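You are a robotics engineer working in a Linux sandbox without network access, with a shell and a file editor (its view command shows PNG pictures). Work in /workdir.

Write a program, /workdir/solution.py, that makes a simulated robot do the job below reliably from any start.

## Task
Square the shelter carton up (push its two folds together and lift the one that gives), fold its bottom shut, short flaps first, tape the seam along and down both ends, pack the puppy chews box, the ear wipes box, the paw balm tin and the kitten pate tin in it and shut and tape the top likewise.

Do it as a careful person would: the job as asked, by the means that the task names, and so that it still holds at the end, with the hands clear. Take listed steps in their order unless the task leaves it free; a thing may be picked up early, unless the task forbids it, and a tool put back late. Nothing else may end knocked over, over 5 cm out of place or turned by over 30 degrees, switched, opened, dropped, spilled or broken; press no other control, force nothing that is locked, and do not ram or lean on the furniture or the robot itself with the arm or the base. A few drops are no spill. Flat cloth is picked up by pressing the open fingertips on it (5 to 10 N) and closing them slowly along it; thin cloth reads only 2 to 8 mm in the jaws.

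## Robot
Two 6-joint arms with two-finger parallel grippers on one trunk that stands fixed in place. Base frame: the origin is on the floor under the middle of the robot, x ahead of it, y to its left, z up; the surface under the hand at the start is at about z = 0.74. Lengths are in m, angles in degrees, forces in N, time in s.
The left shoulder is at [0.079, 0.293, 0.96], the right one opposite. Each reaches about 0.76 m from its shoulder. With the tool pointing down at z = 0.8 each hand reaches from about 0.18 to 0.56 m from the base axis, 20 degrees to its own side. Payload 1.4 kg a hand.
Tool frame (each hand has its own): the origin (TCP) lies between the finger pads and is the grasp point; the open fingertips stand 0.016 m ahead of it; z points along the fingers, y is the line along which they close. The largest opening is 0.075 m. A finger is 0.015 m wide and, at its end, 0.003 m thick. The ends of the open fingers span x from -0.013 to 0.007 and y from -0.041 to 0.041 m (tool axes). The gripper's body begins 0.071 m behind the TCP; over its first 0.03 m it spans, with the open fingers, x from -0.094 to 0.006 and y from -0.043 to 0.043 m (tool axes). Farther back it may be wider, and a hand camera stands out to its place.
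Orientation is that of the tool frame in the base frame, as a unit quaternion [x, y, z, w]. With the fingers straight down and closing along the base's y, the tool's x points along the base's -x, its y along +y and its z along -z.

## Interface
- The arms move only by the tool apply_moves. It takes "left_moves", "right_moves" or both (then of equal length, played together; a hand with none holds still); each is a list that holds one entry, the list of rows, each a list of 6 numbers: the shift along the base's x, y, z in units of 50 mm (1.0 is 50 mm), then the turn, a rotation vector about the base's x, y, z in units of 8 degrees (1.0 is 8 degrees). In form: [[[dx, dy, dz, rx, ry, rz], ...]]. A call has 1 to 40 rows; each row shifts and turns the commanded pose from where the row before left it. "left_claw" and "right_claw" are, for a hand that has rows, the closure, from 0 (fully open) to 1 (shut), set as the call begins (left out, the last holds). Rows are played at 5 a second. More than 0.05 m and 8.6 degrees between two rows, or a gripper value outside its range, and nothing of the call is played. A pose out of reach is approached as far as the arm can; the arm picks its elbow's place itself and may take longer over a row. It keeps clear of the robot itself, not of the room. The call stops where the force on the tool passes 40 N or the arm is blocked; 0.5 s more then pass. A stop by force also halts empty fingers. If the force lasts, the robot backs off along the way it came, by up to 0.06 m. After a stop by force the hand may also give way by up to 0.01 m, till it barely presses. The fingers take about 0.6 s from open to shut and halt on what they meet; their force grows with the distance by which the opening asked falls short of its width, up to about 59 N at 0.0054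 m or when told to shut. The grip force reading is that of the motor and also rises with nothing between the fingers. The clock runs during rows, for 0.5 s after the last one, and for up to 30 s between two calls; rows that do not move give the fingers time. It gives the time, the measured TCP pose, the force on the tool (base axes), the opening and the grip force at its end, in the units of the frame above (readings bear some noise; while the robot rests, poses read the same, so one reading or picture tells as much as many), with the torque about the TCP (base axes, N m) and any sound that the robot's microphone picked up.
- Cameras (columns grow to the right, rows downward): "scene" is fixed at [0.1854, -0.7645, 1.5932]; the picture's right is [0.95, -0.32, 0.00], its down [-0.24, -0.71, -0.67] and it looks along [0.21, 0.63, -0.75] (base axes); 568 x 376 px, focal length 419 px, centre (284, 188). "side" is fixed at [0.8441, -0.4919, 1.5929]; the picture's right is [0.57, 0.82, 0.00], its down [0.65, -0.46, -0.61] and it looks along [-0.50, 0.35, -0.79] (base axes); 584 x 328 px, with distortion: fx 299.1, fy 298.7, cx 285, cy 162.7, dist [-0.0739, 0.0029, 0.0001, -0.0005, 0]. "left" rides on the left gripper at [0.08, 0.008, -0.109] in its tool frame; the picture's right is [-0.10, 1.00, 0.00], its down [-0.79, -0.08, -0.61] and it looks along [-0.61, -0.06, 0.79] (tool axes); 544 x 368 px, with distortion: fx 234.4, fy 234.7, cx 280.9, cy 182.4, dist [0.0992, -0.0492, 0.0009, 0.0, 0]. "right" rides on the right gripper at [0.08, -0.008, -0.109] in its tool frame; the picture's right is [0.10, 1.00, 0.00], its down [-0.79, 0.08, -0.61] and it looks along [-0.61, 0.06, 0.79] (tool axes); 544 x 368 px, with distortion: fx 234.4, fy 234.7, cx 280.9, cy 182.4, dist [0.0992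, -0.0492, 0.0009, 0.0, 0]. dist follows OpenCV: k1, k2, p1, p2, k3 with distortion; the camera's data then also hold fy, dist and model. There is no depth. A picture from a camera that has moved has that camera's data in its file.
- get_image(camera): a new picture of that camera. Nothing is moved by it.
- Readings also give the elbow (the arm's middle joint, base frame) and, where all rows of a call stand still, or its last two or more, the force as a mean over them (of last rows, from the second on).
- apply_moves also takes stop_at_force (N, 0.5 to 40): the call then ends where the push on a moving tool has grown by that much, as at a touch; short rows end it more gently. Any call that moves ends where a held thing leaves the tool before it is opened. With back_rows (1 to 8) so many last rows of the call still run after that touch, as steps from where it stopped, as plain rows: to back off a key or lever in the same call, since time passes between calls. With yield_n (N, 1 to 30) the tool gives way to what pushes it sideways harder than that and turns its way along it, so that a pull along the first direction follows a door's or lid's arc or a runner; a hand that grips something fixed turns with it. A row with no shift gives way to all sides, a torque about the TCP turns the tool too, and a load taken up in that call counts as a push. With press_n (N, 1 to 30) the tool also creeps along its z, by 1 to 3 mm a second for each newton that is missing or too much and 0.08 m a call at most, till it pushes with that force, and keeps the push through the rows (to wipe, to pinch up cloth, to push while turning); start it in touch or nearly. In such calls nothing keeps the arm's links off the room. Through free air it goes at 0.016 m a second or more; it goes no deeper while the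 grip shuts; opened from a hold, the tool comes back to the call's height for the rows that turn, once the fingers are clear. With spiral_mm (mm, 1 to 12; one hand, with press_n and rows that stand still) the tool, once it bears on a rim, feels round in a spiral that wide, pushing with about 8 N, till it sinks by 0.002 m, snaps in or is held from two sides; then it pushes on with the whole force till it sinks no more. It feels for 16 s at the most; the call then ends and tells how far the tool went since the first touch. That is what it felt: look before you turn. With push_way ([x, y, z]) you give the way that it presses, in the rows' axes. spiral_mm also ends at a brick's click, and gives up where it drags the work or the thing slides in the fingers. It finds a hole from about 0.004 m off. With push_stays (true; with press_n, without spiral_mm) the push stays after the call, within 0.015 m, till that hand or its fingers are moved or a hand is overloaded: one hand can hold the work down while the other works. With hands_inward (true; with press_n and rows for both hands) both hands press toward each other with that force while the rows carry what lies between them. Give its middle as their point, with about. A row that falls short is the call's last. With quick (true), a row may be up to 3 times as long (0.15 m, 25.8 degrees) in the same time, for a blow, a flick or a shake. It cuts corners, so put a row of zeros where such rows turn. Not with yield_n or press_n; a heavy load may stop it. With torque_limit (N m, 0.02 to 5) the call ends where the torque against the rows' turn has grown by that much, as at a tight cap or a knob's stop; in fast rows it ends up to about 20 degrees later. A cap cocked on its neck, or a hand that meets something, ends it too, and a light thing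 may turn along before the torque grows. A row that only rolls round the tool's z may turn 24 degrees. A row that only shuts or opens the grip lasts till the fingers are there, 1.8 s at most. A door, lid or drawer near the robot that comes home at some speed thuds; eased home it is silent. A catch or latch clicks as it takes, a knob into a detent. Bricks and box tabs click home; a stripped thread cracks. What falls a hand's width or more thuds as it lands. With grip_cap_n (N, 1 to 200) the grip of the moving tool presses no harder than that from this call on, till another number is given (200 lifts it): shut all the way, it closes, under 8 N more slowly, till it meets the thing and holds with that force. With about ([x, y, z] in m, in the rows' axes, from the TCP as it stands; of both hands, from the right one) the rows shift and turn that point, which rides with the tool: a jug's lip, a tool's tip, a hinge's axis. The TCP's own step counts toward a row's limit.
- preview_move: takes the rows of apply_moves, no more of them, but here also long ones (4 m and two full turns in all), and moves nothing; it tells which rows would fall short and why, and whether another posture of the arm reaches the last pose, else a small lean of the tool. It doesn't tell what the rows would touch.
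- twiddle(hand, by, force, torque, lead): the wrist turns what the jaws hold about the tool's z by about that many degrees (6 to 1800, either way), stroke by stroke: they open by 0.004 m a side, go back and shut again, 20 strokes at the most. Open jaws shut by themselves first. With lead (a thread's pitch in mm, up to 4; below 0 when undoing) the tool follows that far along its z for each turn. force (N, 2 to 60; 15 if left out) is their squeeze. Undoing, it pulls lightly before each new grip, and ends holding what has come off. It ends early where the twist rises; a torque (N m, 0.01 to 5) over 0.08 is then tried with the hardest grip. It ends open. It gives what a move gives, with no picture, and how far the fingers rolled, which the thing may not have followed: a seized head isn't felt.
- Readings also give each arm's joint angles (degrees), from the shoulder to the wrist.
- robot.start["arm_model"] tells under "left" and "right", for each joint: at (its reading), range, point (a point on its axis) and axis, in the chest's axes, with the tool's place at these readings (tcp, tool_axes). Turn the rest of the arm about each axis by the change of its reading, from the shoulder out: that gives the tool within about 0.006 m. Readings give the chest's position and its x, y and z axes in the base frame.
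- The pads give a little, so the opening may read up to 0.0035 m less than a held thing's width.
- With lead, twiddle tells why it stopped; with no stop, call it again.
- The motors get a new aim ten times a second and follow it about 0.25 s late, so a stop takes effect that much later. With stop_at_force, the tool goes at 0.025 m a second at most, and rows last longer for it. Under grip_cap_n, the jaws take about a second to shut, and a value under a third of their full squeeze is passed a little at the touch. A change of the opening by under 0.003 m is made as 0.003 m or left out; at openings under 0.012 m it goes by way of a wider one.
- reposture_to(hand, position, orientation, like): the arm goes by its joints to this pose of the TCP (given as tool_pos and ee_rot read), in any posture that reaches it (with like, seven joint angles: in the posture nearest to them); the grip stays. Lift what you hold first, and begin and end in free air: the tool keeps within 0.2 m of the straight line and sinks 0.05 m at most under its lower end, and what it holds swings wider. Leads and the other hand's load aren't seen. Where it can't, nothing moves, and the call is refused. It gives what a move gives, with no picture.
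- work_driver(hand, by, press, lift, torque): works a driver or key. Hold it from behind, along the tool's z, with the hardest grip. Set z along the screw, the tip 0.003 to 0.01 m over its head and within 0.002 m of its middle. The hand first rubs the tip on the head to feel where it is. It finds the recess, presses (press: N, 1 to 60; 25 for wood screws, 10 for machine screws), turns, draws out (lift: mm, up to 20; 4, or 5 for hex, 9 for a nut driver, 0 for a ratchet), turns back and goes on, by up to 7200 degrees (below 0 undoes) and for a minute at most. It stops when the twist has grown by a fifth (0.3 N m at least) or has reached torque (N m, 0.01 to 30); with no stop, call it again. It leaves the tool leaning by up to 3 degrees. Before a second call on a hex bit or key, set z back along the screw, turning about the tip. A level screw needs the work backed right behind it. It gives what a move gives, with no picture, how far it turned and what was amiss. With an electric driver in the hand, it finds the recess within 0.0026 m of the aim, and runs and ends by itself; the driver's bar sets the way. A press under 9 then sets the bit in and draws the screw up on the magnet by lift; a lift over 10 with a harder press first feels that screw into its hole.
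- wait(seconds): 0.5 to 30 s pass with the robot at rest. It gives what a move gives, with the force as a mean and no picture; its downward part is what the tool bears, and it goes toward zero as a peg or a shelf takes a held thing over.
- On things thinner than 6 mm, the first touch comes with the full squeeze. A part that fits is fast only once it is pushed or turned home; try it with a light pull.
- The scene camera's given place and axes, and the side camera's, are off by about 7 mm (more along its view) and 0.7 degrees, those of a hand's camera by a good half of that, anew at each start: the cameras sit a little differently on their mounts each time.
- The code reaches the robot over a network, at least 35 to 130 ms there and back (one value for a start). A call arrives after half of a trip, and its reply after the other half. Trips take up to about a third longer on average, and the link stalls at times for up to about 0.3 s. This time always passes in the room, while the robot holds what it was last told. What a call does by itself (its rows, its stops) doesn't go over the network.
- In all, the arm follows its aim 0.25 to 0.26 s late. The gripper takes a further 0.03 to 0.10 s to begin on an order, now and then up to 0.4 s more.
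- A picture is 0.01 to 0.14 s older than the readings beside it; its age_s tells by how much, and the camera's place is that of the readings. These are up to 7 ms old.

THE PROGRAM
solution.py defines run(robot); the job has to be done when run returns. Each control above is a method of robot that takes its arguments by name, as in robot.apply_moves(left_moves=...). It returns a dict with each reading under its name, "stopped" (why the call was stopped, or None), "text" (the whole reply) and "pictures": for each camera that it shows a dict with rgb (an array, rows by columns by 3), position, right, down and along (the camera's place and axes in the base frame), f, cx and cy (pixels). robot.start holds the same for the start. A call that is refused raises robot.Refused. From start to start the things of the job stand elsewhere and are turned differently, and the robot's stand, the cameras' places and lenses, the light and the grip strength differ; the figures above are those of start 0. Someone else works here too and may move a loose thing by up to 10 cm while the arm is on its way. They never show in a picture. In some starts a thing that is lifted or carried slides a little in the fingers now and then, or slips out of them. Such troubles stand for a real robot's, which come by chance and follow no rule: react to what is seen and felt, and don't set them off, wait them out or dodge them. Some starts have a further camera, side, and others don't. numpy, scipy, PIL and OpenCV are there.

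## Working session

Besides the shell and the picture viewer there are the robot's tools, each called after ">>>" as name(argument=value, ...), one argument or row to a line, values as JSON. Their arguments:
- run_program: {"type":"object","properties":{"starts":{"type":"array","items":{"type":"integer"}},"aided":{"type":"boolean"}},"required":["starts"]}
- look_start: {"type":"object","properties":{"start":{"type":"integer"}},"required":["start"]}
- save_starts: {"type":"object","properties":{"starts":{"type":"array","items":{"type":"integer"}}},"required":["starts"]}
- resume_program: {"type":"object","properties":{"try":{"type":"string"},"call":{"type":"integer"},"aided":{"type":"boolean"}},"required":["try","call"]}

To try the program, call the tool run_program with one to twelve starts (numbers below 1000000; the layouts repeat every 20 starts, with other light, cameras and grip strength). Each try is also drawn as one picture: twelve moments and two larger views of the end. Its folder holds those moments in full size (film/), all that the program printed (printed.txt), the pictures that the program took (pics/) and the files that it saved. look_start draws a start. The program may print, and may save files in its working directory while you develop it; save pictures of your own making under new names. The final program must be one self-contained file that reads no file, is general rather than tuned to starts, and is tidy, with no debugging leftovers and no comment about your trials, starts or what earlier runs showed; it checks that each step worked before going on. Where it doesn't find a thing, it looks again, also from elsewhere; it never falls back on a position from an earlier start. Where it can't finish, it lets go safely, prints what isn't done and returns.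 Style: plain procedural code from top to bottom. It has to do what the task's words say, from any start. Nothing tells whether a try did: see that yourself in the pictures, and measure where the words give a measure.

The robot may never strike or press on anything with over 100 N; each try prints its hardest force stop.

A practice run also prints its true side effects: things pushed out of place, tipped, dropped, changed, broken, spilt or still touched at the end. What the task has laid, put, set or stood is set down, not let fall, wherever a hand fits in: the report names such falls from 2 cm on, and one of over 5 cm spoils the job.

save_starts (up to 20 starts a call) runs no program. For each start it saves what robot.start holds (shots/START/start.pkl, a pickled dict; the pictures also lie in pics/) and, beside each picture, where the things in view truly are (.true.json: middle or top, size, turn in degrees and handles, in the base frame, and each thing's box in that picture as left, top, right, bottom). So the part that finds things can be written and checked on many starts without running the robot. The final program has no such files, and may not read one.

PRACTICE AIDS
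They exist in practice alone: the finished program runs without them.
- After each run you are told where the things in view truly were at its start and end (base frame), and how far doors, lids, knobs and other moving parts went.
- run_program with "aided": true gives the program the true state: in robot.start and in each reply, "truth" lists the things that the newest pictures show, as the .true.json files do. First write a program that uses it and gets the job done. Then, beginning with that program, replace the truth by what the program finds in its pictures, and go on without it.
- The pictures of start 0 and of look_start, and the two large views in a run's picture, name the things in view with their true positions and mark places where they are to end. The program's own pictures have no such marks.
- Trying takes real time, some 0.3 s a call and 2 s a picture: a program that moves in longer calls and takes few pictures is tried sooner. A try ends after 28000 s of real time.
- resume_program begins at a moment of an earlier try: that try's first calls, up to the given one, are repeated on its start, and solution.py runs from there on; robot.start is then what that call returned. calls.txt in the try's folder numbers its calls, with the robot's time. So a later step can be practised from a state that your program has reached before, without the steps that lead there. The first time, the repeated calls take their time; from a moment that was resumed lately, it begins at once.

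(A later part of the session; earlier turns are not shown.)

>>> run_program(
  starts=[60,64,53,54,55,81,67,45,43,49],
  aided=true,
)

```text
start 60: the program ran to its end; ended at 1002 s after 476 calls; force stops 0; side effects: none; picture: runs/082_start60/film.png
truly, at the start (base frame, m): shelter carton middle [0.374, -0.13, 0.742], turned -113.0 degrees; puppy chews box middle [0.456, 0.196, 0.757], turned 136.0 degrees; shelter carton inside top [0.333, -0.112, 0.818], turned -113.0 degrees; ear wipes box middle [0.305, 0.231, 0.753], turned 132.0 degrees; paw balm tin middle [0.321, 0.087, 0.755], turned -167.0 degrees; kitten pate tin middle [0.426, 0.066, 0.757], turned 38.0 degrees; keeper cap middle [0.318, 0.517, 0.749], turned -98.0 degrees; treat tube middle [0.293, 0.377, 0.781], turned -88.0 degrees; treat tube middle [0.403, 0.371, 0.781], turned -85.0 degrees; spinner base middle [0.456, 0.62, 0.756], turned -91.0 degrees; shelter carton left bottom flap middle [0.31, -0.064, 0.748], turned to 0.0 degrees (shut 90.0, open 0.0); shelter carton front bottom flap middle [0.293, -0.095, 0.742], turned to 0.0 degrees (shut 90.0, open 0.0); shelter carton left wall middle [0.388, -0.098, 0.748], turned to 2.0 degrees (shut 90.0, open 0.0); shelter carton back bottom flap middle [0.234, -0.233, 0.751], turned to 0.0 degrees (shut 90.0, open 0.0); treat tube middle [0.513, 0.349, 0.781], turned -99.0 degrees; shelter carton back wall middle [0.315, -0.268, 0.751], turned to 178.0 degrees (shut 90.0, open 0.0)
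truly, at the end (base frame, m): shelter carton middle [0.472, -0.132, 0.792], turned -53.0 degrees; puppy chews box middle [0.414, -0.111, 0.764], turned -149.0 degrees; shelter carton inside top [0.41, -0.178, 0.748], turned -53.0 degrees; ear wipes box middle [0.465, -0.182, 0.76], turned 36.0 degrees; paw balm tin middle [0.366, -0.166, 0.762], turned 162.0 degrees; kitten pate tin middle [0.409, -0.211, 0.763], turned -60.0 degrees; shelter carton left top flap middle [0.366, -0.119, 0.839], turned to 90.0 degrees (shut 90.0, open 0.0); shelter carton left wall middle [0.343, -0.089, 0.792], turned to 89.6 degrees (shut 90.0, open 0.0); shelter carton back top flap middle [0.38, -0.202, 0.843], turned to 90.3 degrees (shut 90.0, open 0.0); shelter carton front top flap middle [0.441, -0.155, 0.843], turned to 90.3 degrees (shut 90.0, open 0.0); shelter carton left bottom flap middle [0.366, -0.119, 0.745], turned to 89.7 degrees (shut 90.0, open 0.0); shelter carton back wall middle [0.35, -0.225, 0.792], turned to 90.4 degrees (shut 90.0, open 0.0); shelter carton back bottom flap middle [0.38, -0.202, 0.742], turned to 90.0 degrees (shut 90.0, open 0.0); shelter carton front bottom flap middle [0.441, -0.155, 0.742], turned to 90.0 degrees (shut 90.0, open 0.0); shelter carton right wall middle [0.478, -0.268, 0.792], turned to 89.6 degrees (shut 90.0, open 0.0); red tape gun middle [0.398, -0.504, 0.769], turned 7.0 degrees
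truly, parts that move: shelter carton left bottom flap turns from 90 (shut) to 0 (open) degrees: 0 at the start, 0 to 155.5 on the way, 89.7 at the end; shelter carton front bottom flap turns from 90 (shut) to 0 (open) degrees: 0 at the start, -0.9 to 90.4 on the way, 90 at the end; shelter carton left wall turns from 90 (shut) to 0 (open) degrees: 2 at the start, 2 to 135 on the way, 89.6 at the end; shelter carton back bottom flap turns from 90 (shut) to 0 (open) degrees: 0 at the start, -1.4 to 90.3 on the way, 90 at the end; shelter carton back wall turns from 90 (shut) to 0 (open) degrees: 178 at the start, 45 to 178 on the way, 90.4 at the end; shelter carton right top flap turns from 90 (shut) to 0 (open) degrees: -0 at the start, -0 to 147.5 on the way, 90.2 at the end; shelter carton right wall turns from 90 (shut) to 0 (open) degrees: 2 at the start, 2 to 135 on the way, 89.6 at the end; shelter carton left top flap turns from 90 (shut) to 0 (open) degrees: 0 at the start, -1.5 to 138.6 on the way, 90 at the end

start 64: the program ran to its end; ended at 1064 s after 485 calls; force stops 0; side effects: none; picture: runs/082_start64/film.png
truly, at the start (base frame, m): shelter carton middle [0.431, -0.218, 0.742], turned -103.0 degrees; puppy chews box middle [0.358, -0.02, 0.757], turned -55.0 degrees; shelter carton inside top [0.388, -0.208, 0.818], turned -103.0 degrees; ear wipes box middle [0.491, 0.192, 0.753], turned 89.0 degrees; paw balm tin middle [0.407, 0.088, 0.755], turned -6.0 degrees; kitten pate tin middle [0.484, 0.015, 0.757], turned 65.0 degrees; shelter carton left bottom flap middle [0.357, -0.165, 0.748], turned to 0.0 degrees (shut 90.0, open 0.0); shelter carton front bottom flap middle [0.345, -0.198, 0.742], turned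 to 0.0 degrees (shut 90.0, open 0.0); shelter carton left wall middle [0.44, -0.184, 0.748], turned to 2.0 degrees (shut 90.0, open 0.0); shelter carton back bottom flap middle [0.311, -0.344, 0.751], turned to 0.0 degrees (shut 90.0, open 0.0); shelter carton back wall middle [0.397, -0.364, 0.751], turned to 178.0 degrees (shut 90.0, open 0.0); shelter carton left top flap middle [0.522, -0.204, 0.748], turned to 0.0 degrees (shut 90.0, open 0.0); shelter carton front top flap middle [0.518, -0.239, 0.742], turned to 0.0 degrees (shut 90.0, open 0.0); shelter carton right bottom flap middle [0.306, -0.379, 0.744], turned to -0.0 degrees (shut 90.0, open 0.0); shelter carton right wall middle [0.389, -0.399, 0.744], turned to 2.0 degrees (shut 90.0, open 0.0); treat tube middle [0.391, 0.292, 0.781], turned -93.0 degrees
truly, at the end (base frame, m): shelter carton middle [0.475, -0.14, 0.792], turned -54.0 degrees; puppy chews box middle [0.418, -0.12, 0.764], turned 32.0 degrees; shelter carton inside top [0.413, -0.185, 0.748], turned -54.0 degrees; ear wipes box middle [0.47, -0.194, 0.76], turned -147.0 degrees; paw balm tin middle [0.369, -0.172, 0.762], turned 91.0 degrees; kitten pate tin middle [0.414, -0.219, 0.763], turned -21.0 degrees; shelter carton left top flap middle [0.37, -0.126, 0.839], turned to 90.0 degrees (shut 90.0, open 0.0); shelter carton left wall middle [0.347, -0.096, 0.792], turned to 89.5 degrees (shut 90.0, open 0.0); shelter carton back top flap middle [0.383, -0.209, 0.843], turned to 90.3 degrees (shut 90.0, open 0.0); shelter carton front top flap middle [0.445, -0.163, 0.843], turned to 90.3 degrees (shut 90.0, open 0.0); shelter carton left bottom flap middle [0.37, -0.126, 0.745], turned to 89.7 degrees (shut 90.0, open 0.0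); shelter carton back wall middle [0.352, -0.232, 0.792], turned to 90.5 degrees (shut 90.0, open 0.0); shelter carton right top flap middle [0.457, -0.245, 0.839], turned to 90.0 degrees (shut 90.0, open 0.0); shelter carton back bottom flap middle [0.383, -0.209, 0.742], turned to 90.0 degrees (shut 90.0, open 0.0); shelter carton front bottom flap middle [0.445, -0.163, 0.742], turned to 90.0 degrees (shut 90.0, open 0.0); shelter carton right wall middle [0.48, -0.276, 0.792], turned to 89.5 degrees (shut 90.0, open 0.0)
truly, parts that move: shelter carton left bottom flap turns from 90 (shut) to 0 (open) degrees: 0 at the start, 0 to 155.3 on the way, 89.7 at the end; shelter carton front bottom flap turns from 90 (shut) to 0 (open) degrees: 0 at the start, -1.5 to 90.3 on the way, 90 at the end; shelter carton left wall turns from 90 (shut) to 0 (open) degrees: 2 at the start, 2 to 135 on the way, 89.5 at the end; shelter carton back bottom flap turns from 90 (shut) to 0 (open) degrees: 0 at the start, -1.5 to 90.3 on the way, 90 at the end; shelter carton back wall turns from 90 (shut) to 0 (open) degrees: 178 at the start, 45 to 178 on the way, 90.5 at the end; shelter carton left top flap turns from 90 (shut) to 0 (open) degrees: 0 at the start, -0.5 to 138.6 on the way, 90 at the end; shelter carton front top flap turns from 90 (shut) to 0 (open) degrees: 0 at the start, -0.4 to 90.3 on the way, 90.3 at the end; shelter carton right bottom flap turns from 90 (shut) to 0 (open) degrees: -0 at the start, -0 to 154.2 on the way, 89.7 at the end

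start 53: the program ran to its end; ended at 1011 s after 474 calls; force stops 0; side effects: none; picture: runs/082_start53/film.png
truly, at the start (base frame, m): puppy chews box middle [0.353, 0.031, 0.757], turned -100.0 degrees; shelter carton inside top [0.361, -0.139, 0.818], turned -86.0 degrees; ear wipes box middle [0.434, 0.219, 0.753], turned -98.0 degrees; paw balm tin middle [0.369, 0.136, 0.755], turned 14.0 degrees; kitten pate tin middle [0.464, 0.13, 0.757], turned -68.0 degrees; keeper cap middle [0.291, 0.468, 0.749], turned -93.0 degrees; shelter carton left bottom flap middle [0.318, -0.107, 0.748], turned to 0.0 degrees (shut 90.0, open 0.0); shelter carton front bottom flap middle [0.317, -0.142, 0.742], turned to 0.0 degrees (shut 90.0, open 0.0); shelter carton left wall middle [0.403, -0.101, 0.748], turned to 2.0 degrees (shut 90.0, open 0.0); spinner base middle [0.421, 0.582, 0.756], turned -86.0 degrees; shelter carton back bottom flap middle [0.327, -0.292, 0.751], turned to 0.0 degrees (shut 90.0, open 0.0); shelter carton back wall middle [0.415, -0.286, 0.751], turned to 178.0 degrees (shut 90.0, open 0.0); shelter carton left top flap middle [0.487, -0.095, 0.748], turned to 0.0 degrees (shut 90.0, open 0.0); shelter carton front top flap middle [0.494, -0.13, 0.742], turned to 0.0 degrees (shut 90.0, open 0.0); treat tube middle [0.388, 0.329, 0.781], turned -80.0 degrees; treat tube middle [0.278, 0.326, 0.781], turned -83.0 degrees
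truly, at the end (base frame, m): shelter carton middle [0.475, -0.132, 0.792], turned -54.0 degrees; puppy chews box middle [0.415, -0.108, 0.764], turned 33.0 degrees; shelter carton inside top [0.413, -0.178, 0.748], turned -54.0 degrees; ear wipes box middle [0.468, -0.181, 0.76], turned -138.0 degrees; paw balm tin middle [0.373, -0.17, 0.762], turned 45.0 degrees; kitten pate tin middle [0.411, -0.211, 0.763], turned 12.0 degrees; shelter carton left top flap middle [0.37, -0.119, 0.839], turned to 90.0 degrees (shut 90.0, open 0.0); shelter carton left wall middle [0.347, -0.089, 0.792], turned to 89.3 degrees (shut 90.0, open 0.0); shelter carton back top flap middle [0.383, -0.202, 0.843], turned to 90.3 degrees (shut 90.0, open 0.0); shelter carton front top flap middle [0.444, -0.155, 0.843], turned to 90.3 degrees (shut 90.0, open 0.0); shelter carton left bottom flap middle [0.37, -0.119, 0.745], turned to 89.7 degrees (shut 90.0, open 0.0); shelter carton back wall middle [0.353, -0.225, 0.792], turned to 90.7 degrees (shut 90.0, open 0.0); shelter carton right top flap middle [0.457, -0.238, 0.839], turned to 90.0 degrees (shut 90.0, open 0.0); shelter carton back bottom flap middle [0.383, -0.202, 0.742], turned to 90.0 degrees (shut 90.0, open 0.0); shelter carton front bottom flap middle [0.444, -0.155, 0.742], turned to 90.0 degrees (shut 90.0, open 0.0); shelter carton right wall middle [0.48, -0.269, 0.792], turned to 89.3 degrees (shut 90.0, open 0.0)
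truly, parts that move: shelter carton left bottom flap turns from 90 (shut) to 0 (open) degrees: 0 at the start, 0 to 155.6 on the way, 89.7 at the end; shelter carton front bottom flap turns from 90 (shut) to 0 (open) degrees: 0 at the start, -0.9 to 90.4 on the way, 90 at the end; shelter carton left wall turns from 90 (shut) to 0 (open) degrees: 2 at the start, 2 to 135 on the way, 89.3 at the end; shelter carton back bottom flap turns from 90 (shut) to 0 (open) degrees: 0 at the start, -1.2 to 90.3 on the way, 90 at the end; shelter carton back wall turns from 90 (shut) to 0 (open) degrees: 178 at the start, 45 to 178 on the way, 90.7 at the end; shelter carton left top flap turns from 90 (shut) to 0 (open) degrees: 0 at the start, -3.7 to 138.6 on the way, 90 at the end; shelter carton front top flap turns from 90 (shut) to 0 (open) degrees: 0 at the start, -0.2 to 90.3 on the way, 90.3 at the end; shelter carton back top flap turns from 90 (shut) to 0 (open) degrees: 0 at the start, -0.2 to 90.3 on the way, 90.3 at the end

start 54: the program ran to its end; ended at 1123 s after 531 calls; force stops 0; side effects: none; picture: runs/082_start54/film.png
truly, at the start (base frame, m): shelter carton middle [0.397, -0.105, 0.742], turned -80.0 degrees; puppy chews box middle [0.446, 0.09, 0.757], turned 119.0 degrees; shelter carton inside top [0.354, -0.113, 0.818], turned -80.0 degrees; ear wipes box middle [0.577, 0.186, 0.753], turned -6.0 degrees; paw balm tin middle [0.317, 0.159, 0.755], turned 174.0 degrees; kitten pate tin middle [0.437, 0.245, 0.757], turned 30.0 degrees; treat tube middle [0.326, 0.371, 0.781], turned -80.0 degrees; keeper cap middle [0.332, 0.513, 0.749], turned -90.0 degrees; shelter carton left bottom flap middle [0.308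, -0.085, 0.748], turned to 0.0 degrees (shut 90.0, open 0.0); shelter carton front bottom flap middle [0.31, -0.12, 0.742], turned to 0.0 degrees (shut 90.0, open 0.0); shelter carton left wall middle [0.391, -0.07, 0.748], turned to 2.0 degrees (shut 90.0, open 0.0); treat tube middle [0.436, 0.379, 0.781], turned -77.0 degrees; shelter carton back bottom flap middle [0.336, -0.268, 0.751], turned to 0.0 degrees (shut 90.0, open 0.0); shelter carton back wall middle [0.423, -0.253, 0.751], turned to 178.0 degrees (shut 90.0, open 0.0); shelter carton left top flap middle [0.475, -0.056, 0.748], turned to 0.0 degrees (shut 90.0, open 0.0); shelter carton front top flap middle [0.485, -0.09, 0.742], turned to 0.0 degrees (shut 90.0, open 0.0)
truly, at the end (base frame, m): shelter carton middle [0.474, -0.139, 0.792], turned -53.0 degrees; puppy chews box middle [0.415, -0.115, 0.764], turned 33.0 degrees; shelter carton inside top [0.413, -0.185, 0.748], turned -53.0 degrees; ear wipes box middle [0.467, -0.184, 0.76], turned -142.0 degrees; paw balm tin middle [0.371, -0.17, 0.762], turned 164.0 degrees; kitten pate tin middle [0.416, -0.218, 0.763], turned 108.0 degrees; shelter carton left top flap middle [0.368, -0.127, 0.839], turned to 90.4 degrees (shut 90.0, open 0.0); shelter carton left wall middle [0.345, -0.096, 0.792], turned to 89.7 degrees (shut 90.0, open 0.0); shelter carton back top flap middle [0.382, -0.209, 0.843], turned to 90.3 degrees (shut 90.0, open 0.0); shelter carton front top flap middle [0.443, -0.162, 0.843], turned to 90.3 degrees (shut 90.0, open 0.0); shelter carton left bottom flap middle [0.368, -0.127, 0.745], turned to 89.7 degrees (shut 90.0, open 0.0); shelter carton back wall middle [0.352, -0.232, 0.792], turned to 90.3 degrees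 (shut 90.0, open 0.0); shelter carton right top flap middle [0.457, -0.244, 0.839], turned to 90.6 degrees (shut 90.0, open 0.0); shelter carton back bottom flap middle [0.382, -0.209, 0.742], turned to 90.0 degrees (shut 90.0, open 0.0); shelter carton right wall middle [0.48, -0.274, 0.792], turned to 89.7 degrees (shut 90.0, open 0.0); red tape gun middle [0.533, -0.433, 0.769], turned 21.0 degrees
truly, parts that move: shelter carton left bottom flap turns from 90 (shut) to 0 (open) degrees: 0 at the start, 0 to 155.8 on the way, 89.7 at the end; shelter carton front bottom flap turns from 90 (shut) to 0 (open) degrees: 0 at the start, -1.5 to 90.4 on the way, 90.2 at the end; shelter carton left wall turns from 90 (shut) to 0 (open) degrees: 2 at the start, 2 to 135 on the way, 89.7 at the end; shelter carton back bottom flap turns from 90 (shut) to 0 (open) degrees: 0 at the start, -1.5 to 90.4 on the way, 90 at the end; shelter carton back wall turns from 90 (shut) to 0 (open) degrees: 178 at the start, 45 to 178 on the way, 90.3 at the end; shelter carton left top flap turns from 90 (shut) to 0 (open) degrees: 0 at the start, -3.4 to 138.6 on the way, 90.4 at the end; shelter carton front top flap turns from 90 (shut) to 0 (open) degrees: 0 at the start, -1.1 to 90.4 on the way, 90.3 at the end; shelter carton back top flap turns from 90 (shut) to 0 (open) degrees: 0 at the start, 0 to 90.4 on the way, 90.3 at the end

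start 55: the program ran to its end; ended at 1035 s after 494 calls; force stops 1, the hardest at 40 N; side effects: none; picture: runs/082_start55/film.png
truly, at the start (base frame, m): shelter carton middle [0.409, -0.147, 0.742], turned -88.0 degrees; puppy chews box middle [0.287, 0.169, 0.757], turned -158.0 degrees; shelter carton inside top [0.365, -0.148, 0.818], turned -88.0 degrees; ear wipes box middle [0.516, 0.163, 0.753], turned -35.0 degrees; paw balm tin middle [0.499, 0.043, 0.755], turned 37.0 degrees; kitten pate tin middle [0.392, 0.021, 0.757], turned 95.0 degrees; shelter carton back bottom flap middle [0.326, -0.3, 0.751], turned to 0.0 degrees (shut 90.0, open 0.0); shelter carton front bottom flap middle [0.321, -0.15, 0.742], turned to 0.0 degrees (shut 90.0, open 0.0); shelter carton left bottom flap middle [0.323, -0.115, 0.748], turned to 0.0 degrees (shut 90.0, open 0.0); shelter carton back wall middle [0.415, -0.297, 0.751], turned to 178.0 degrees (shut 90.0, open 0.0); shelter carton left wall middle [0.408, -0.112, 0.748], turned to 2.0 degrees (shut 90.0, open 0.0); treat tube middle [0.302, 0.325, 0.781], turned -88.0 degrees; shelter carton back top flap middle [0.503, -0.294, 0.751], turned to 0.0 degrees (shut 90.0, open 0.0); shelter carton front top flap middle [0.498, -0.144, 0.742], turned to 0.0 degrees (shut 90.0, open 0.0); shelter carton left top flap middle [0.493, -0.109, 0.748], turned to 0.0 degrees (shut 90.0, open 0.0); treat tube middle [0.412, 0.319, 0.781], turned -85.0 degrees
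truly, at the end (base frame, m): shelter carton middle [0.474, -0.138, 0.792], turned -53.0 degrees; puppy chews box middle [0.415, -0.115, 0.764], turned -147.0 degrees; shelter carton inside top [0.413, -0.184, 0.748], turned -53.0 degrees; ear wipes box middle [0.471, -0.189, 0.76], turned -143.0 degrees; paw balm tin middle [0.374, -0.176, 0.761], turned 117.0 degrees; kitten pate tin middle [0.415, -0.218, 0.763], turned -45.0 degrees; shelter carton left top flap middle [0.369, -0.126, 0.839], turned to 90.0 degrees (shut 90.0, open 0.0); shelter carton left wall middle [0.345, -0.096, 0.792], turned to 89.6 degrees (shut 90.0, open 0.0); shelter carton back top flap middle [0.383, -0.208, 0.843], turned to 90.3 degrees (shut 90.0, open 0.0); shelter carton front top flap middle [0.444, -0.161, 0.843], turned to 90.3 degrees (shut 90.0, open 0.0); shelter carton left bottom flap middle [0.369, -0.126, 0.745], turned to 89.7 degrees (shut 90.0, open 0.0); shelter carton back wall middle [0.352, -0.231, 0.792], turned to 90.4 degrees (shut 90.0, open 0.0); shelter carton right top flap middle [0.458, -0.243, 0.839], turned to 90.2 degrees (shut 90.0, open 0.0); shelter carton back bottom flap middle [0.383, -0.208, 0.742], turned to 90.0 degrees (shut 90.0, open 0.0); shelter carton front bottom flap middle [0.444, -0.161, 0.742], turned to 90.0 degrees (shut 90.0, open 0.0); shelter carton right wall middle [0.481, -0.274, 0.792], turned to 89.6 degrees (shut 90.0, open 0.0)
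truly, parts that move: shelter carton back bottom flap turns from 90 (shut) to 0 (open) degrees: 0 at the start, -1.1 to 90.3 on the way, 90 at the end; shelter carton front bottom flap turns from 90 (shut) to 0 (open) degrees: 0 at the start, -0.5 to 90.4 on the way, 90 at the end; shelter carton left bottom flap turns from 90 (shut) to 0 (open) degrees: 0 at the start, 0 to 155.3 on the way, 89.7 at the end; shelter carton back wall turns from 90 (shut) to 0 (open) degrees: 178 at the start, 45 to 178 on the way, 90.4 at the end; shelter carton left wall turns from 90 (shut) to 0 (open) degrees: 2 at the start, 2 to 135 on the way, 89.6 at the end; shelter carton back top flap turns from 90 (shut) to 0 (open) degrees: 0 at the start, -0.3 to 90.4 on the way, 90.3 at the end; shelter carton front top flap turns from 90 (shut) to 0 (open) degrees: 0 at the start, -0.2 to 90.4 on the way, 90.3 at the end; shelter carton left top flap turns from 90 (shut) to 0 (open) degrees: 0 at the start, -0.3 to 138.6 on the way, 90 at the end

start 81: the program ran to its end; ended at 1113 s after 495 calls; force stops 0; side effects: none; picture: runs/082_start81/film.png
truly, at the start (base frame, m): shelter carton middle [0.35, -0.124, 0.742], turned -125.0 degrees; puppy chews box middle [0.606, -0.095, 0.757], turned 137.0 degrees; shelter carton inside top [0.313, -0.099, 0.818], turned -125.0 degrees; ear wipes box middle [0.547, 0.02, 0.753], turned -105.0 degrees; paw balm tin middle [0.468, 0.097, 0.755], turned 69.0 degrees; kitten pate tin middle [0.505, -0.274, 0.757], turned 88.0 degrees; shelter carton back wall middle [0.264, -0.247, 0.751], turned to 178.0 degrees (shut 90.0, open 0.0); shelter carton back top flap middle [0.337, -0.298, 0.751], turned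 to 0.0 degrees (shut 90.0, open 0.0); shelter carton back bottom flap middle [0.191, -0.196, 0.751], turned to 0.0 degrees (shut 90.0, open 0.0); shelter carton front top flap middle [0.423, -0.175, 0.742], turned to 0.0 degrees (shut 90.0, open 0.0); shelter carton left wall middle [0.37, -0.095, 0.748], turned to 2.0 degrees (shut 90.0, open 0.0); shelter carton left top flap middle [0.44, -0.144, 0.748], turned to 0.0 degrees (shut 90.0, open 0.0); shelter carton front bottom flap middle [0.277, -0.073, 0.742], turned to 0.0 degrees (shut 90.0, open 0.0); shelter carton left bottom flap middle [0.3, -0.047, 0.748], turned to 0.0 degrees (shut 90.0, open 0.0); wiring chart middle [0.607, -0.393, 0.873], turned 50.0 degrees; red tape gun middle [0.135, -0.513, 0.769], turned -19.0 degrees
truly, at the end (base frame, m): shelter carton middle [0.432, -0.116, 0.792], turned -54.0 degrees; puppy chews box middle [0.384, -0.111, 0.764], turned -142.0 degrees; shelter carton inside top [0.37, -0.16, 0.748], turned -54.0 degrees; ear wipes box middle [0.438, -0.167, 0.775], turned -143.0 degrees; paw balm tin middle [0.326, -0.151, 0.762], turned 158.0 degrees; kitten pate tin middle [0.37, -0.186, 0.763], turned 43.0 degrees; shelter carton left top flap middle [0.328, -0.101, 0.839], turned to 90.0 degrees (shut 90.0, open 0.0); shelter carton left wall middle [0.305, -0.07, 0.792], turned to 89.5 degrees (shut 90.0, open 0.0); shelter carton back top flap middle [0.339, -0.184, 0.843], turned to 90.3 degrees (shut 90.0, open 0.0); shelter carton front top flap middle [0.401, -0.138, 0.843], turned to 90.3 degrees (shut 90.0, open 0.0); shelter carton left bottom flap middle [0.328, -0.101, 0.745], turned to 89.7 degrees (shut 90.0, open 0.0); shelter carton back wall middle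 [0.308, -0.206, 0.792], turned to 90.5 degrees (shut 90.0, open 0.0); shelter carton right top flap middle [0.413, -0.221, 0.839], turned to 90.0 degrees (shut 90.0, open 0.0); shelter carton back bottom flap middle [0.339, -0.184, 0.742], turned to 90.0 degrees (shut 90.0, open 0.0); shelter carton front bottom flap middle [0.401, -0.138, 0.742], turned to 90.0 degrees (shut 90.0, open 0.0); leaflet middle [0.379, -0.662, 0.873], turned -130.0 degrees
truly, parts that move: shelter carton back wall turns from 90 (shut) to 0 (open) degrees: 178 at the start, 45 to 178 on the way, 90.5 at the end; shelter carton back top flap turns from 90 (shut) to 0 (open) degrees: 0 at the start, 0 to 90.3 on the way, 90.3 at the end; shelter carton back bottom flap turns from 90 (shut) to 0 (open) degrees: 0 at the start, -0.9 to 90.4 on the way, 90 at the end; shelter carton front top flap turns from 90 (shut) to 0 (open) degrees: 0 at the start, 0 to 90.3 on the way, 90.3 at the end; shelter carton left wall turns from 90 (shut) to 0 (open) degrees: 2 at the start, 2 to 135 on the way, 89.5 at the end; shelter carton left top flap turns from 90 (shut) to 0 (open) degrees: 0 at the start, -3.1 to 136.9 on the way, 90 at the end; shelter carton front bottom flap turns from 90 (shut) to 0 (open) degrees: 0 at the start, -0.5 to 90.4 on the way, 90 at the end; shelter carton left bottom flap turns from 90 (shut) to 0 (open) degrees: 0 at the start, 0 to 154.6 on the way, 89.7 at the end

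start 67: the program ran to its end; ended at 1170 s after 560 calls; force stops 3, the hardest at 53 N; side effects: none; picture: runs/082_start67/film.png
truly, at the start (base frame, m): puppy chews box middle [0.479, 0.075, 0.757], turned -114.0 degrees; shelter carton inside top [0.472, -0.133, 0.818], turned -97.0 degrees; ear wipes box middle [0.486, 0.164, 0.753], turned -105.0 degrees; paw balm tin middle [0.602, 0.156, 0.755], turned -83.0 degrees; kitten pate tin middle [0.584, 0.04, 0.757], turned 65.0 degrees; shelter carton front bottom flap middle [0.428, -0.128, 0.742], turned to 0.0 degrees (shut 90.0, open 0.0); shelter carton left bottom flap middle [0.436, -0.094, 0.748], turned to 0.0 degrees (shut 90.0, open 0.0); shelter carton back bottom flap middle [0.411, -0.277, 0.751], turned to 0.0 degrees (shut 90.0, open 0.0); treat tube middle [0.49, 0.347, 0.781], turned -90.0 degrees; shelter carton right bottom flap middle [0.411, -0.312, 0.744], turned to -0.0 degrees (shut 90.0, open 0.0); shelter carton left wall middle [0.52, -0.103, 0.748], turned to 2.0 degrees (shut 90.0, open 0.0); shelter carton back wall middle [0.499, -0.287, 0.751], turned to 178.0 degrees (shut 90.0, open 0.0); shelter carton right wall middle [0.495, -0.322, 0.744], turned to 2.0 degrees (shut 90.0, open 0.0); treat tube middle [0.6, 0.337, 0.781], turned -87.0 degrees; shelter carton left top flap middle [0.605, -0.113, 0.748], turned to 0.0 degrees (shut 90.0, open 0.0); shelter carton front top flap middle [0.605, -0.148, 0.742], turned to 0.0 degrees (shut 90.0, open 0.0)
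truly, at the end (base frame, m): shelter carton middle [0.548, -0.141, 0.792], turned -50.0 degrees; puppy chews box middle [0.492, -0.128, 0.764], turned 36.0 degrees; shelter carton inside top [0.489, -0.191, 0.748], turned -50.0 degrees; ear wipes box middle [0.552, -0.188, 0.76], turned -137.0 degrees; paw balm tin middle [0.452, -0.189, 0.761], turned -171.0 degrees; kitten pate tin middle [0.5, -0.22, 0.763], turned 65.0 degrees; red tape gun middle [0.547, -0.635, 0.769], turned 58.0 degrees; shelter carton left top flap middle [0.443, -0.135, 0.839], turned to 90.5 degrees (shut 90.0, open 0.0); shelter carton left wall middle [0.417, -0.106, 0.792], turned to 89.1 degrees (shut 90.0, open 0.0); shelter carton back top flap middle [0.461, -0.218, 0.843], turned to 90.3 degrees (shut 90.0, open 0.0); shelter carton front top flap middle [0.519, -0.166, 0.843], turned to 90.4 degrees (shut 90.0, open 0.0); shelter carton left bottom flap middle [0.443, -0.135, 0.745], turned to 89.7 degrees (shut 90.0, open 0.0); shelter carton back wall middle [0.432, -0.242, 0.792], turned to 90.9 degrees (shut 90.0, open 0.0); shelter carton right top flap middle [0.537, -0.248, 0.839], turned to 90.9 degrees (shut 90.0, open 0.0); shelter carton back bottom flap middle [0.461, -0.218, 0.742], turned to 90.0 degrees (shut 90.0, open 0.0); shelter carton right wall middle [0.562, -0.277, 0.792], turned to 89.1 degrees (shut 90.0, open 0.0)
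truly, parts that move: shelter carton front bottom flap turns from 90 (shut) to 0 (open) degrees: 0 at the start, -1.5 to 90.3 on the way, 90 at the end; shelter carton left bottom flap turns from 90 (shut) to 0 (open) degrees: 0 at the start, 0 to 155.9 on the way, 89.7 at the end; shelter carton back bottom flap turns from 90 (shut) to 0 (open) degrees: 0 at the start, -1.5 to 90.3 on the way, 90 at the end; shelter carton right bottom flap turns from 90 (shut) to 0 (open) degrees: -0 at the start, -0 to 158.5 on the way, 89.7 at the end; shelter carton left wall turns from 90 (shut) to 0 (open) degrees: 2 at the start, 2 to 135 on the way, 89.1 at the end; shelter carton back wall turns from 90 (shut) to 0 (open) degrees: 178 at the start, 45 to 178 on the way, 90.9 at the end; shelter carton right wall turns from 90 (shut) to 0 (open) degrees: 2 at the start, 2 to 135 on the way, 89.1 at the end; shelter carton left top flap turns from 90 (shut) to 0 (open) degrees: 0 at the start, -2.4 to 138.6 on the way, 90.5 at the end

start 45: the program ran to its end; ended at 61 s after 34 calls; force stops 0; side effects: none; picture: runs/082_start45/film.png
truly, at the start (base frame, m): shelter carton middle [0.391, -0.176, 0.742], turned -95.0 degrees; puppy chews box middle [0.329, 0.032, 0.757], turned 178.0 degrees; shelter carton inside top [0.347, -0.172, 0.818], turned -95.0 degrees; ear wipes box middle [0.45, 0.142, 0.753], turned -89.0 degrees; paw balm tin middle [0.562, 0.003, 0.755], turned 87.0 degrees; kitten pate tin middle [0.532, 0.102, 0.757], turned 172.0 degrees; shelter carton back wall middle [0.378, -0.326, 0.751], turned to 178.0 degrees (shut 90.0, open 0.0); keeper cap middle [0.372, 0.438, 0.749], turned -102.0 degrees; treat tube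 middle [0.337, 0.3, 0.781], turned -92.0 degrees; shelter carton left wall middle [0.394, -0.141, 0.748], turned to 2.0 degrees (shut 90.0, open 0.0); shelter carton back bottom flap middle [0.29, -0.318, 0.751], turned to 0.0 degrees (shut 90.0, open 0.0); shelter carton back top flap middle [0.467, -0.333, 0.751], turned to 0.0 degrees (shut 90.0, open 0.0); shelter carton right wall middle [0.375, -0.361, 0.744], turned to 2.0 degrees (shut 90.0, open 0.0); shelter carton front bottom flap middle [0.303, -0.169, 0.742], turned to 0.0 degrees (shut 90.0, open 0.0); shelter carton front top flap middle [0.48, -0.184, 0.742], turned to 0.0 degrees (shut 90.0, open 0.0); shelter carton left bottom flap middle [0.31, -0.134, 0.748], turned to 0.0 degrees (shut 90.0, open 0.0)
truly, at the end (base frame, m): shelter carton middle [0.391, -0.176, 0.742], turned -95.0 degrees; puppy chews box middle [0.329, 0.032, 0.757], turned 178.0 degrees; shelter carton inside top [0.347, -0.172, 0.818], turned -95.0 degrees; ear wipes box middle [0.45, 0.142, 0.753], turned -89.0 degrees; paw balm tin middle [0.562, 0.003, 0.755], turned 87.0 degrees; kitten pate tin middle [0.532, 0.102, 0.757], turned 172.0 degrees; shelter carton back bottom flap middle [0.29, -0.318, 0.751], turned to 0.0 degrees (shut 90.0, open 0.0); shelter carton front bottom flap middle [0.303, -0.169, 0.742], turned to 0.0 degrees (shut 90.0, open 0.0); shelter carton left bottom flap middle [0.31, -0.134, 0.748], turned to 0.0 degrees (shut 90.0, open 0.0); shelter carton right bottom flap middle [0.291, -0.353, 0.744], turned to -0.0 degrees (shut 90.0, open 0.0); shelter carton back wall middle [0.378, -0.326, 0.751], turned to 178.0 degrees (shut 90.0, open 0.0); shelter carton left wall middle [0.394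, -0.141, 0.748], turned to 2.0 degrees (shut 90.0, open 0.0); shelter carton right wall middle [0.375, -0.361, 0.744], turned to 2.0 degrees (shut 90.0, open 0.0); shelter carton back top flap middle [0.467, -0.333, 0.751], turned to 0.0 degrees (shut 90.0, open 0.0); shelter carton front top flap middle [0.48, -0.184, 0.742], turned to 0.0 degrees (shut 90.0, open 0.0); shelter carton left top flap middle [0.479, -0.149, 0.748], turned to 0.0 degrees (shut 90.0, open 0.0)
truly, parts that move: shelter carton back wall turns from 90 (shut) to 0 (open) degrees: 178 at the start, 178 to 178 on the way, 178 at the end; shelter carton left wall turns from 90 (shut) to 0 (open) degrees: 2 at the start, 2 to 2 on the way, 2 at the end; shelter carton back bottom flap turns from 90 (shut) to 0 (open) degrees: 0 at the start, 0 to 0 on the way, 0 at the end; shelter carton back top flap turns from 90 (shut) to 0 (open) degrees: 0 at the start, 0 to 0 on the way, 0 at the end; shelter carton right wall turns from 90 (shut) to 0 (open) degrees: 2 at the start, 2 to 2 on the way, 2 at the end; shelter carton front bottom flap turns from 90 (shut) to 0 (open) degrees: 0 at the start, 0 to 0 on the way, 0 at the end; shelter carton front top flap turns from 90 (shut) to 0 (open) degrees: 0 at the start, 0 to 0 on the way, 0 at the end; shelter carton left bottom flap turns from 90 (shut) to 0 (open) degrees: 0 at the start, 0 to 0 on the way, 0 at the end

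start 43: the program ran to its end; ended at 1047 s after 483 calls; force stops 0; side effects: none; picture: runs/082_start43/film.png
truly, at the start (base frame, m): shelter carton middle [0.4, -0.167, 0.742], turned -94.0 degrees; puppy chews box middle [0.404, 0.138, 0.757], turned -15.0 degrees; shelter carton inside top [0.356, -0.164, 0.818], turned -94.0 degrees; ear wipes box middle [0.523, -0.012, 0.753], turned -94.0 degrees; paw balm tin middle [0.52, 0.178, 0.755], turned -80.0 degrees; kitten pate tin middle [0.309, 0.133, 0.757], turned 27.0 degrees; shelter carton left bottom flap middle [0.318, -0.126, 0.748], turned to 0.0 degrees (shut 90.0, open 0.0); shelter carton front bottom flap middle [0.312, -0.161, 0.742], turned to 0.0 degrees (shut 90.0, open 0.0); shelter carton left wall middle [0.402, -0.132, 0.748], turned to 2.0 degrees (shut 90.0, open 0.0); treat tube middle [0.336, 0.308, 0.781], turned -91.0 degrees; shelter carton back bottom flap middle [0.302, -0.311, 0.751], turned to 0.0 degrees (shut 90.0, open 0.0); treat tube middle [0.445, 0.296, 0.781], turned -88.0 degrees; shelter carton left top flap middle [0.487, -0.137, 0.748], turned to 0.0 degrees (shut 90.0, open 0.0); shelter carton back wall middle [0.391, -0.316, 0.751], turned to 178.0 degrees (shut 90.0, open 0.0); shelter carton front top flap middle [0.489, -0.173, 0.742], turned to 0.0 degrees (shut 90.0, open 0.0); shelter carton right bottom flap middle [0.304, -0.346, 0.744], turned to -0.0 degrees (shut 90.0, open 0.0)
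truly, at the end (base frame, m): shelter carton middle [0.473, -0.138, 0.792], turned -53.0 degrees; puppy chews box middle [0.413, -0.113, 0.764], turned 34.0 degrees; shelter carton inside top [0.412, -0.184, 0.748], turned -53.0 degrees; ear wipes box middle [0.461, -0.18, 0.759], turned -140.0 degrees; paw balm tin middle [0.366, -0.165, 0.762], turned 173.0 degrees; kitten pate tin middle [0.407, -0.21, 0.763], turned -153.0 degrees; shelter carton left top flap middle [0.368, -0.126, 0.839], turned to 90.2 degrees (shut 90.0, open 0.0); shelter carton left wall middle [0.344, -0.096, 0.792], turned to 89.4 degrees (shut 90.0, open 0.0); shelter carton back top flap middle [0.382, -0.209, 0.843], turned to 90.3 degrees (shut 90.0, open 0.0); shelter carton front top flap middle [0.442, -0.161, 0.843], turned to 90.3 degrees (shut 90.0, open 0.0); shelter carton left bottom flap middle [0.368, -0.126, 0.745], turned to 89.7 degrees (shut 90.0, open 0.0); shelter carton back wall middle [0.351, -0.232, 0.792], turned to 90.6 degrees (shut 90.0, open 0.0); shelter carton back bottom flap middle [0.382, -0.209, 0.742], turned to 90.0 degrees (shut 90.0, open 0.0); red tape gun middle [0.397, -0.571, 0.769], turned 2.0 degrees; treat tube middle [0.336, 0.308, 0.781], turned -91.0 degrees; wiring chart middle [0.694, -0.134, 0.873], turned 86.0 degrees
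truly, parts that move: shelter carton left bottom flap turns from 90 (shut) to 0 (open) degrees: 0 at the start, 0 to 154.4 on the way, 89.7 at the end; shelter carton front bottom flap turns from 90 (shut) to 0 (open) degrees: 0 at the start, -1.4 to 90.4 on the way, 90.1 at the end; shelter carton left wall turns from 90 (shut) to 0 (open) degrees: 2 at the start, 2 to 135 on the way, 89.4 at the end; shelter carton back bottom flap turns from 90 (shut) to 0 (open) degrees: 0 at the start, -1.5 to 90.3 on the way, 90 at the end; shelter carton left top flap turns from 90 (shut) to 0 (open) degrees: 0 at the start, -4.2 to 138.6 on the way, 90.2 at the end; shelter carton back wall turns from 90 (shut) to 0 (open) degrees: 178 at the start, 45 to 178 on the way, 90.6 at the end; shelter carton front top flap turns from 90 (shut) to 0 (open) degrees: 0 at the start, -0.3 to 90.4 on the way, 90.3 at the end; shelter carton right bottom flap turns from 90 (shut) to 0 (open) degrees: -0 at the start, -0 to 154.3 on the way, 89.8 at the end

start 49: the program ran to its end; ended at 1091 s after 488 calls; force stops 0; side effects: none; picture: runs/082_start49/film.png
truly, at the start (base frame, m): shelter carton middle [0.503, -0.065, 0.742], turned -108.0 degrees; puppy chews box middle [0.471, 0.225, 0.757], turned 22.0 degrees; shelter carton inside top [0.461, -0.051, 0.818], turned -108.0 degrees; ear wipes box middle [0.618, 0.245, 0.753], turned 81.0 degrees; paw balm tin middle [0.383, 0.169, 0.755], turned -66.0 degrees; kitten pate tin middle [0.621, 0.147, 0.757], turned -138.0 degrees; keeper cap middle [0.394, 0.516, 0.749], turned -93.0 degrees; treat tube middle [0.381, 0.375, 0.781], turned -83.0 degrees; shelter carton back bottom flap middle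 [0.372, -0.18, 0.751], turned to 0.0 degrees (shut 90.0, open 0.0); spinner base middle [0.523, 0.63, 0.756], turned -86.0 degrees; treat tube middle [0.491, 0.378, 0.781], turned -80.0 degrees; shelter carton front bottom flap middle [0.419, -0.037, 0.742], turned to 0.0 degrees (shut 90.0, open 0.0); shelter carton left bottom flap middle [0.433, -0.005, 0.748], turned to 0.0 degrees (shut 90.0, open 0.0); shelter carton back wall middle [0.456, -0.207, 0.751], turned to 178.0 degrees (shut 90.0, open 0.0); forked post middle [0.372, 0.849, 0.749], turned 8.0 degrees; shelter carton left wall middle [0.514, -0.032, 0.748], turned to 2.0 degrees (shut 90.0, open 0.0)
truly, at the end (base frame, m): shelter carton middle [0.5, -0.135, 0.792], turned -51.0 degrees; puppy chews box middle [0.443, -0.115, 0.764], turned -143.0 degrees; shelter carton inside top [0.441, -0.183, 0.748], turned -51.0 degrees; ear wipes box middle [0.504, -0.188, 0.76], turned 36.0 degrees; paw balm tin middle [0.401, -0.174, 0.762], turned -14.0 degrees; kitten pate tin middle [0.446, -0.216, 0.763], turned 75.0 degrees; shelter carton left top flap middle [0.395, -0.127, 0.839], turned to 90.0 degrees (shut 90.0, open 0.0); shelter carton left wall middle [0.371, -0.097, 0.792], turned to 89.3 degrees (shut 90.0, open 0.0); shelter carton back top flap middle [0.412, -0.209, 0.843], turned to 90.3 degrees (shut 90.0, open 0.0); shelter carton front top flap middle [0.471, -0.159, 0.843], turned to 90.3 degrees (shut 90.0, open 0.0); shelter carton left bottom flap middle [0.395, -0.127, 0.745], turned to 89.7 degrees (shut 90.0, open 0.0); shelter carton back wall middle [0.382, -0.233, 0.792], turned to 90.7 degrees (shut 90.0, open 0.0); shelter carton right top flap middle [0.488, -0.241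, 0.839], turned to 90.4 degrees (shut 90.0, open 0.0); shelter carton back bottom flap middle [0.412, -0.209, 0.742], turned to 90.0 degrees (shut 90.0, open 0.0); shelter carton front bottom flap middle [0.471, -0.159, 0.742], turned to 90.0 degrees (shut 90.0, open 0.0); shelter carton right wall middle [0.512, -0.271, 0.792], turned to 89.3 degrees (shut 90.0, open 0.0)
truly, parts that move: shelter carton back bottom flap turns from 90 (shut) to 0 (open) degrees: 0 at the start, -1.5 to 90.3 on the way, 90 at the end; shelter carton front bottom flap turns from 90 (shut) to 0 (open) degrees: 0 at the start, -1.5 to 90.4 on the way, 90 at the end; shelter carton left bottom flap turns from 90 (shut) to 0 (open) degrees: 0 at the start, 0 to 155.7 on the way, 89.7 at the end; shelter carton back wall turns from 90 (shut) to 0 (open) degrees: 178 at the start, 45 to 178 on the way, 90.7 at the end; shelter carton left wall turns from 90 (shut) to 0 (open) degrees: 2 at the start, 2 to 135 on the way, 89.3 at the end; shelter carton front top flap turns from 90 (shut) to 0 (open) degrees: 0 at the start, -1.4 to 90.3 on the way, 90.3 at the end; shelter carton left top flap turns from 90 (shut) to 0 (open) degrees: 0 at the start, -2.9 to 138.6 on the way, 90 at the end; shelter carton back top flap turns from 90 (shut) to 0 (open) degrees: 0 at the start, 0 to 90.4 on the way, 90.3 at the end
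```

```bash
cd /workdir; for s in 45 67 55; do echo == $s; cut -c1-210 runs/082_start$s/sum.txt; done; for s in 60 64 53 54 81 43 49; do echo == $s; grep -v "gauge\|calibrated\| spot \| look " runs/082_start$s/sum.txt | sed 's/\[[0-9]*@[0-9]*\]//g' | cut -c1-110 | tr -s ' \n' ' '; done
```

```text
== 45
[0@0]   !29 travel right hand out of reach, approached as far as the arm can: row 4 (row 
   !31 travel right hand out of reach, approached as far as the arm can: row 2 (row 
   !33 travel right hand out of reach, approached as far as the arm can: row 1 (row 
FAIL @34 Failed('the right hand was stopped on its way') travel:401<survey:1022<attempt:2153
== 67
[0@0]   39 calibrated 0.75 look 0.00 err -2,-2,0
[1@45][2@55][3@55][4@74][5@124]   151 look 0.55 err 0,-3,0 y-1 s1 f-1,1,1,-3 TRUE C 481,-172,866 y4 p-90 r-0 s85 b0,0,0,0 t1,0,0,0
[6@151][7@162][8@174][9@194]   207 gauge 0,-6,-7,-8,-10 -> 1,-8,4,3,2
[10@256][11@279][12@301][13@327][14@352]   357 spot balm 0.77 err 14,0 a0
   *361 travel balm slid 16,12,2
[15@377]   382 spot pate 0.72 err 13,0 a0
   *386 travel pate slid 7,8,47
   !386 travel stopped: stopped in row 22 (left hand): the held thing left the tool; 
   386 SLIPPED kitten pate tin
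[16@419][17@434][18@446][19@466]   479 gauge 0,-3,-8,-8,-8 -> 3,-7,7,8,10
[20@526]   *530 take_gun tape moved 19,-20,0
   !536 travel right hand out of reach, approached as far as the arm can: row 10 (row
   !537 travel right hand out of reach, approached as far as the arm can: row 2 (row 
   !538 travel right hand out of reach, approached as far as the arm can: row 1 (row 
   !542 take_gun stopped: stopped in row 3 (right hand): the force on the tool passed i
   !550 take_gun stopped: stopped in row 3 (right hand): the force on the tool passed i
   !558 take_gun stopped: stopped in row 3 (right hand): the force on the tool passed i
FAIL @560 Failed('the tape gun could not be taken') take_gun:1439<put_gun_back:1486<attempt:2153
== 55
[0@0]   39 calibrated 0.76 look 0.00 err -3,-2,0
[1@45][2@55][3@55][4@75][5@116][6@138][7@149][8@161][9@181]   194 gauge -5,-2,1,-2,-5 -> 0,2,2,1,0
[10@241][11@264][12@286][13@311]   !321 shift_good stopped: stopped in row 3 (left hand): the force on the tool passed it
[14@337][15@355][16@369][17@386][18@400][19@420]   433 gauge 0,-2,4,3,1 -> 1,3,1,0,-2
[20@481]END @494 t1034
== 60
 *296 lower_in chews slid 8,5,7 END @476 t1002 == 64
END @485 t1064 == 53
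 *319 lower_in carton moved -4,6,0 y-3 335 DISPLACED 0.56 END @474 t1011 == 54
 *295 travel chews slid 75,-160,348 !295 travel stopped: stopped in row 14 (right hand): the held thing left the tool; heard: thud 295 SLIPPED puppy chews box END @531 t1123 == 81
 58 pick wipes left 75,-20,0 False *303 lower_in carton moved -1,9,0 y-2 *304 lower_in carton moved 11,6,0 y4 320 DISPLACED 0.79 END @495 t1113 == 43
 *336 lower_in carton moved -5,6,-2 y-3 343 DISPLACED 0.88 END @483 t1047 == 49
END @488 t1091 
```

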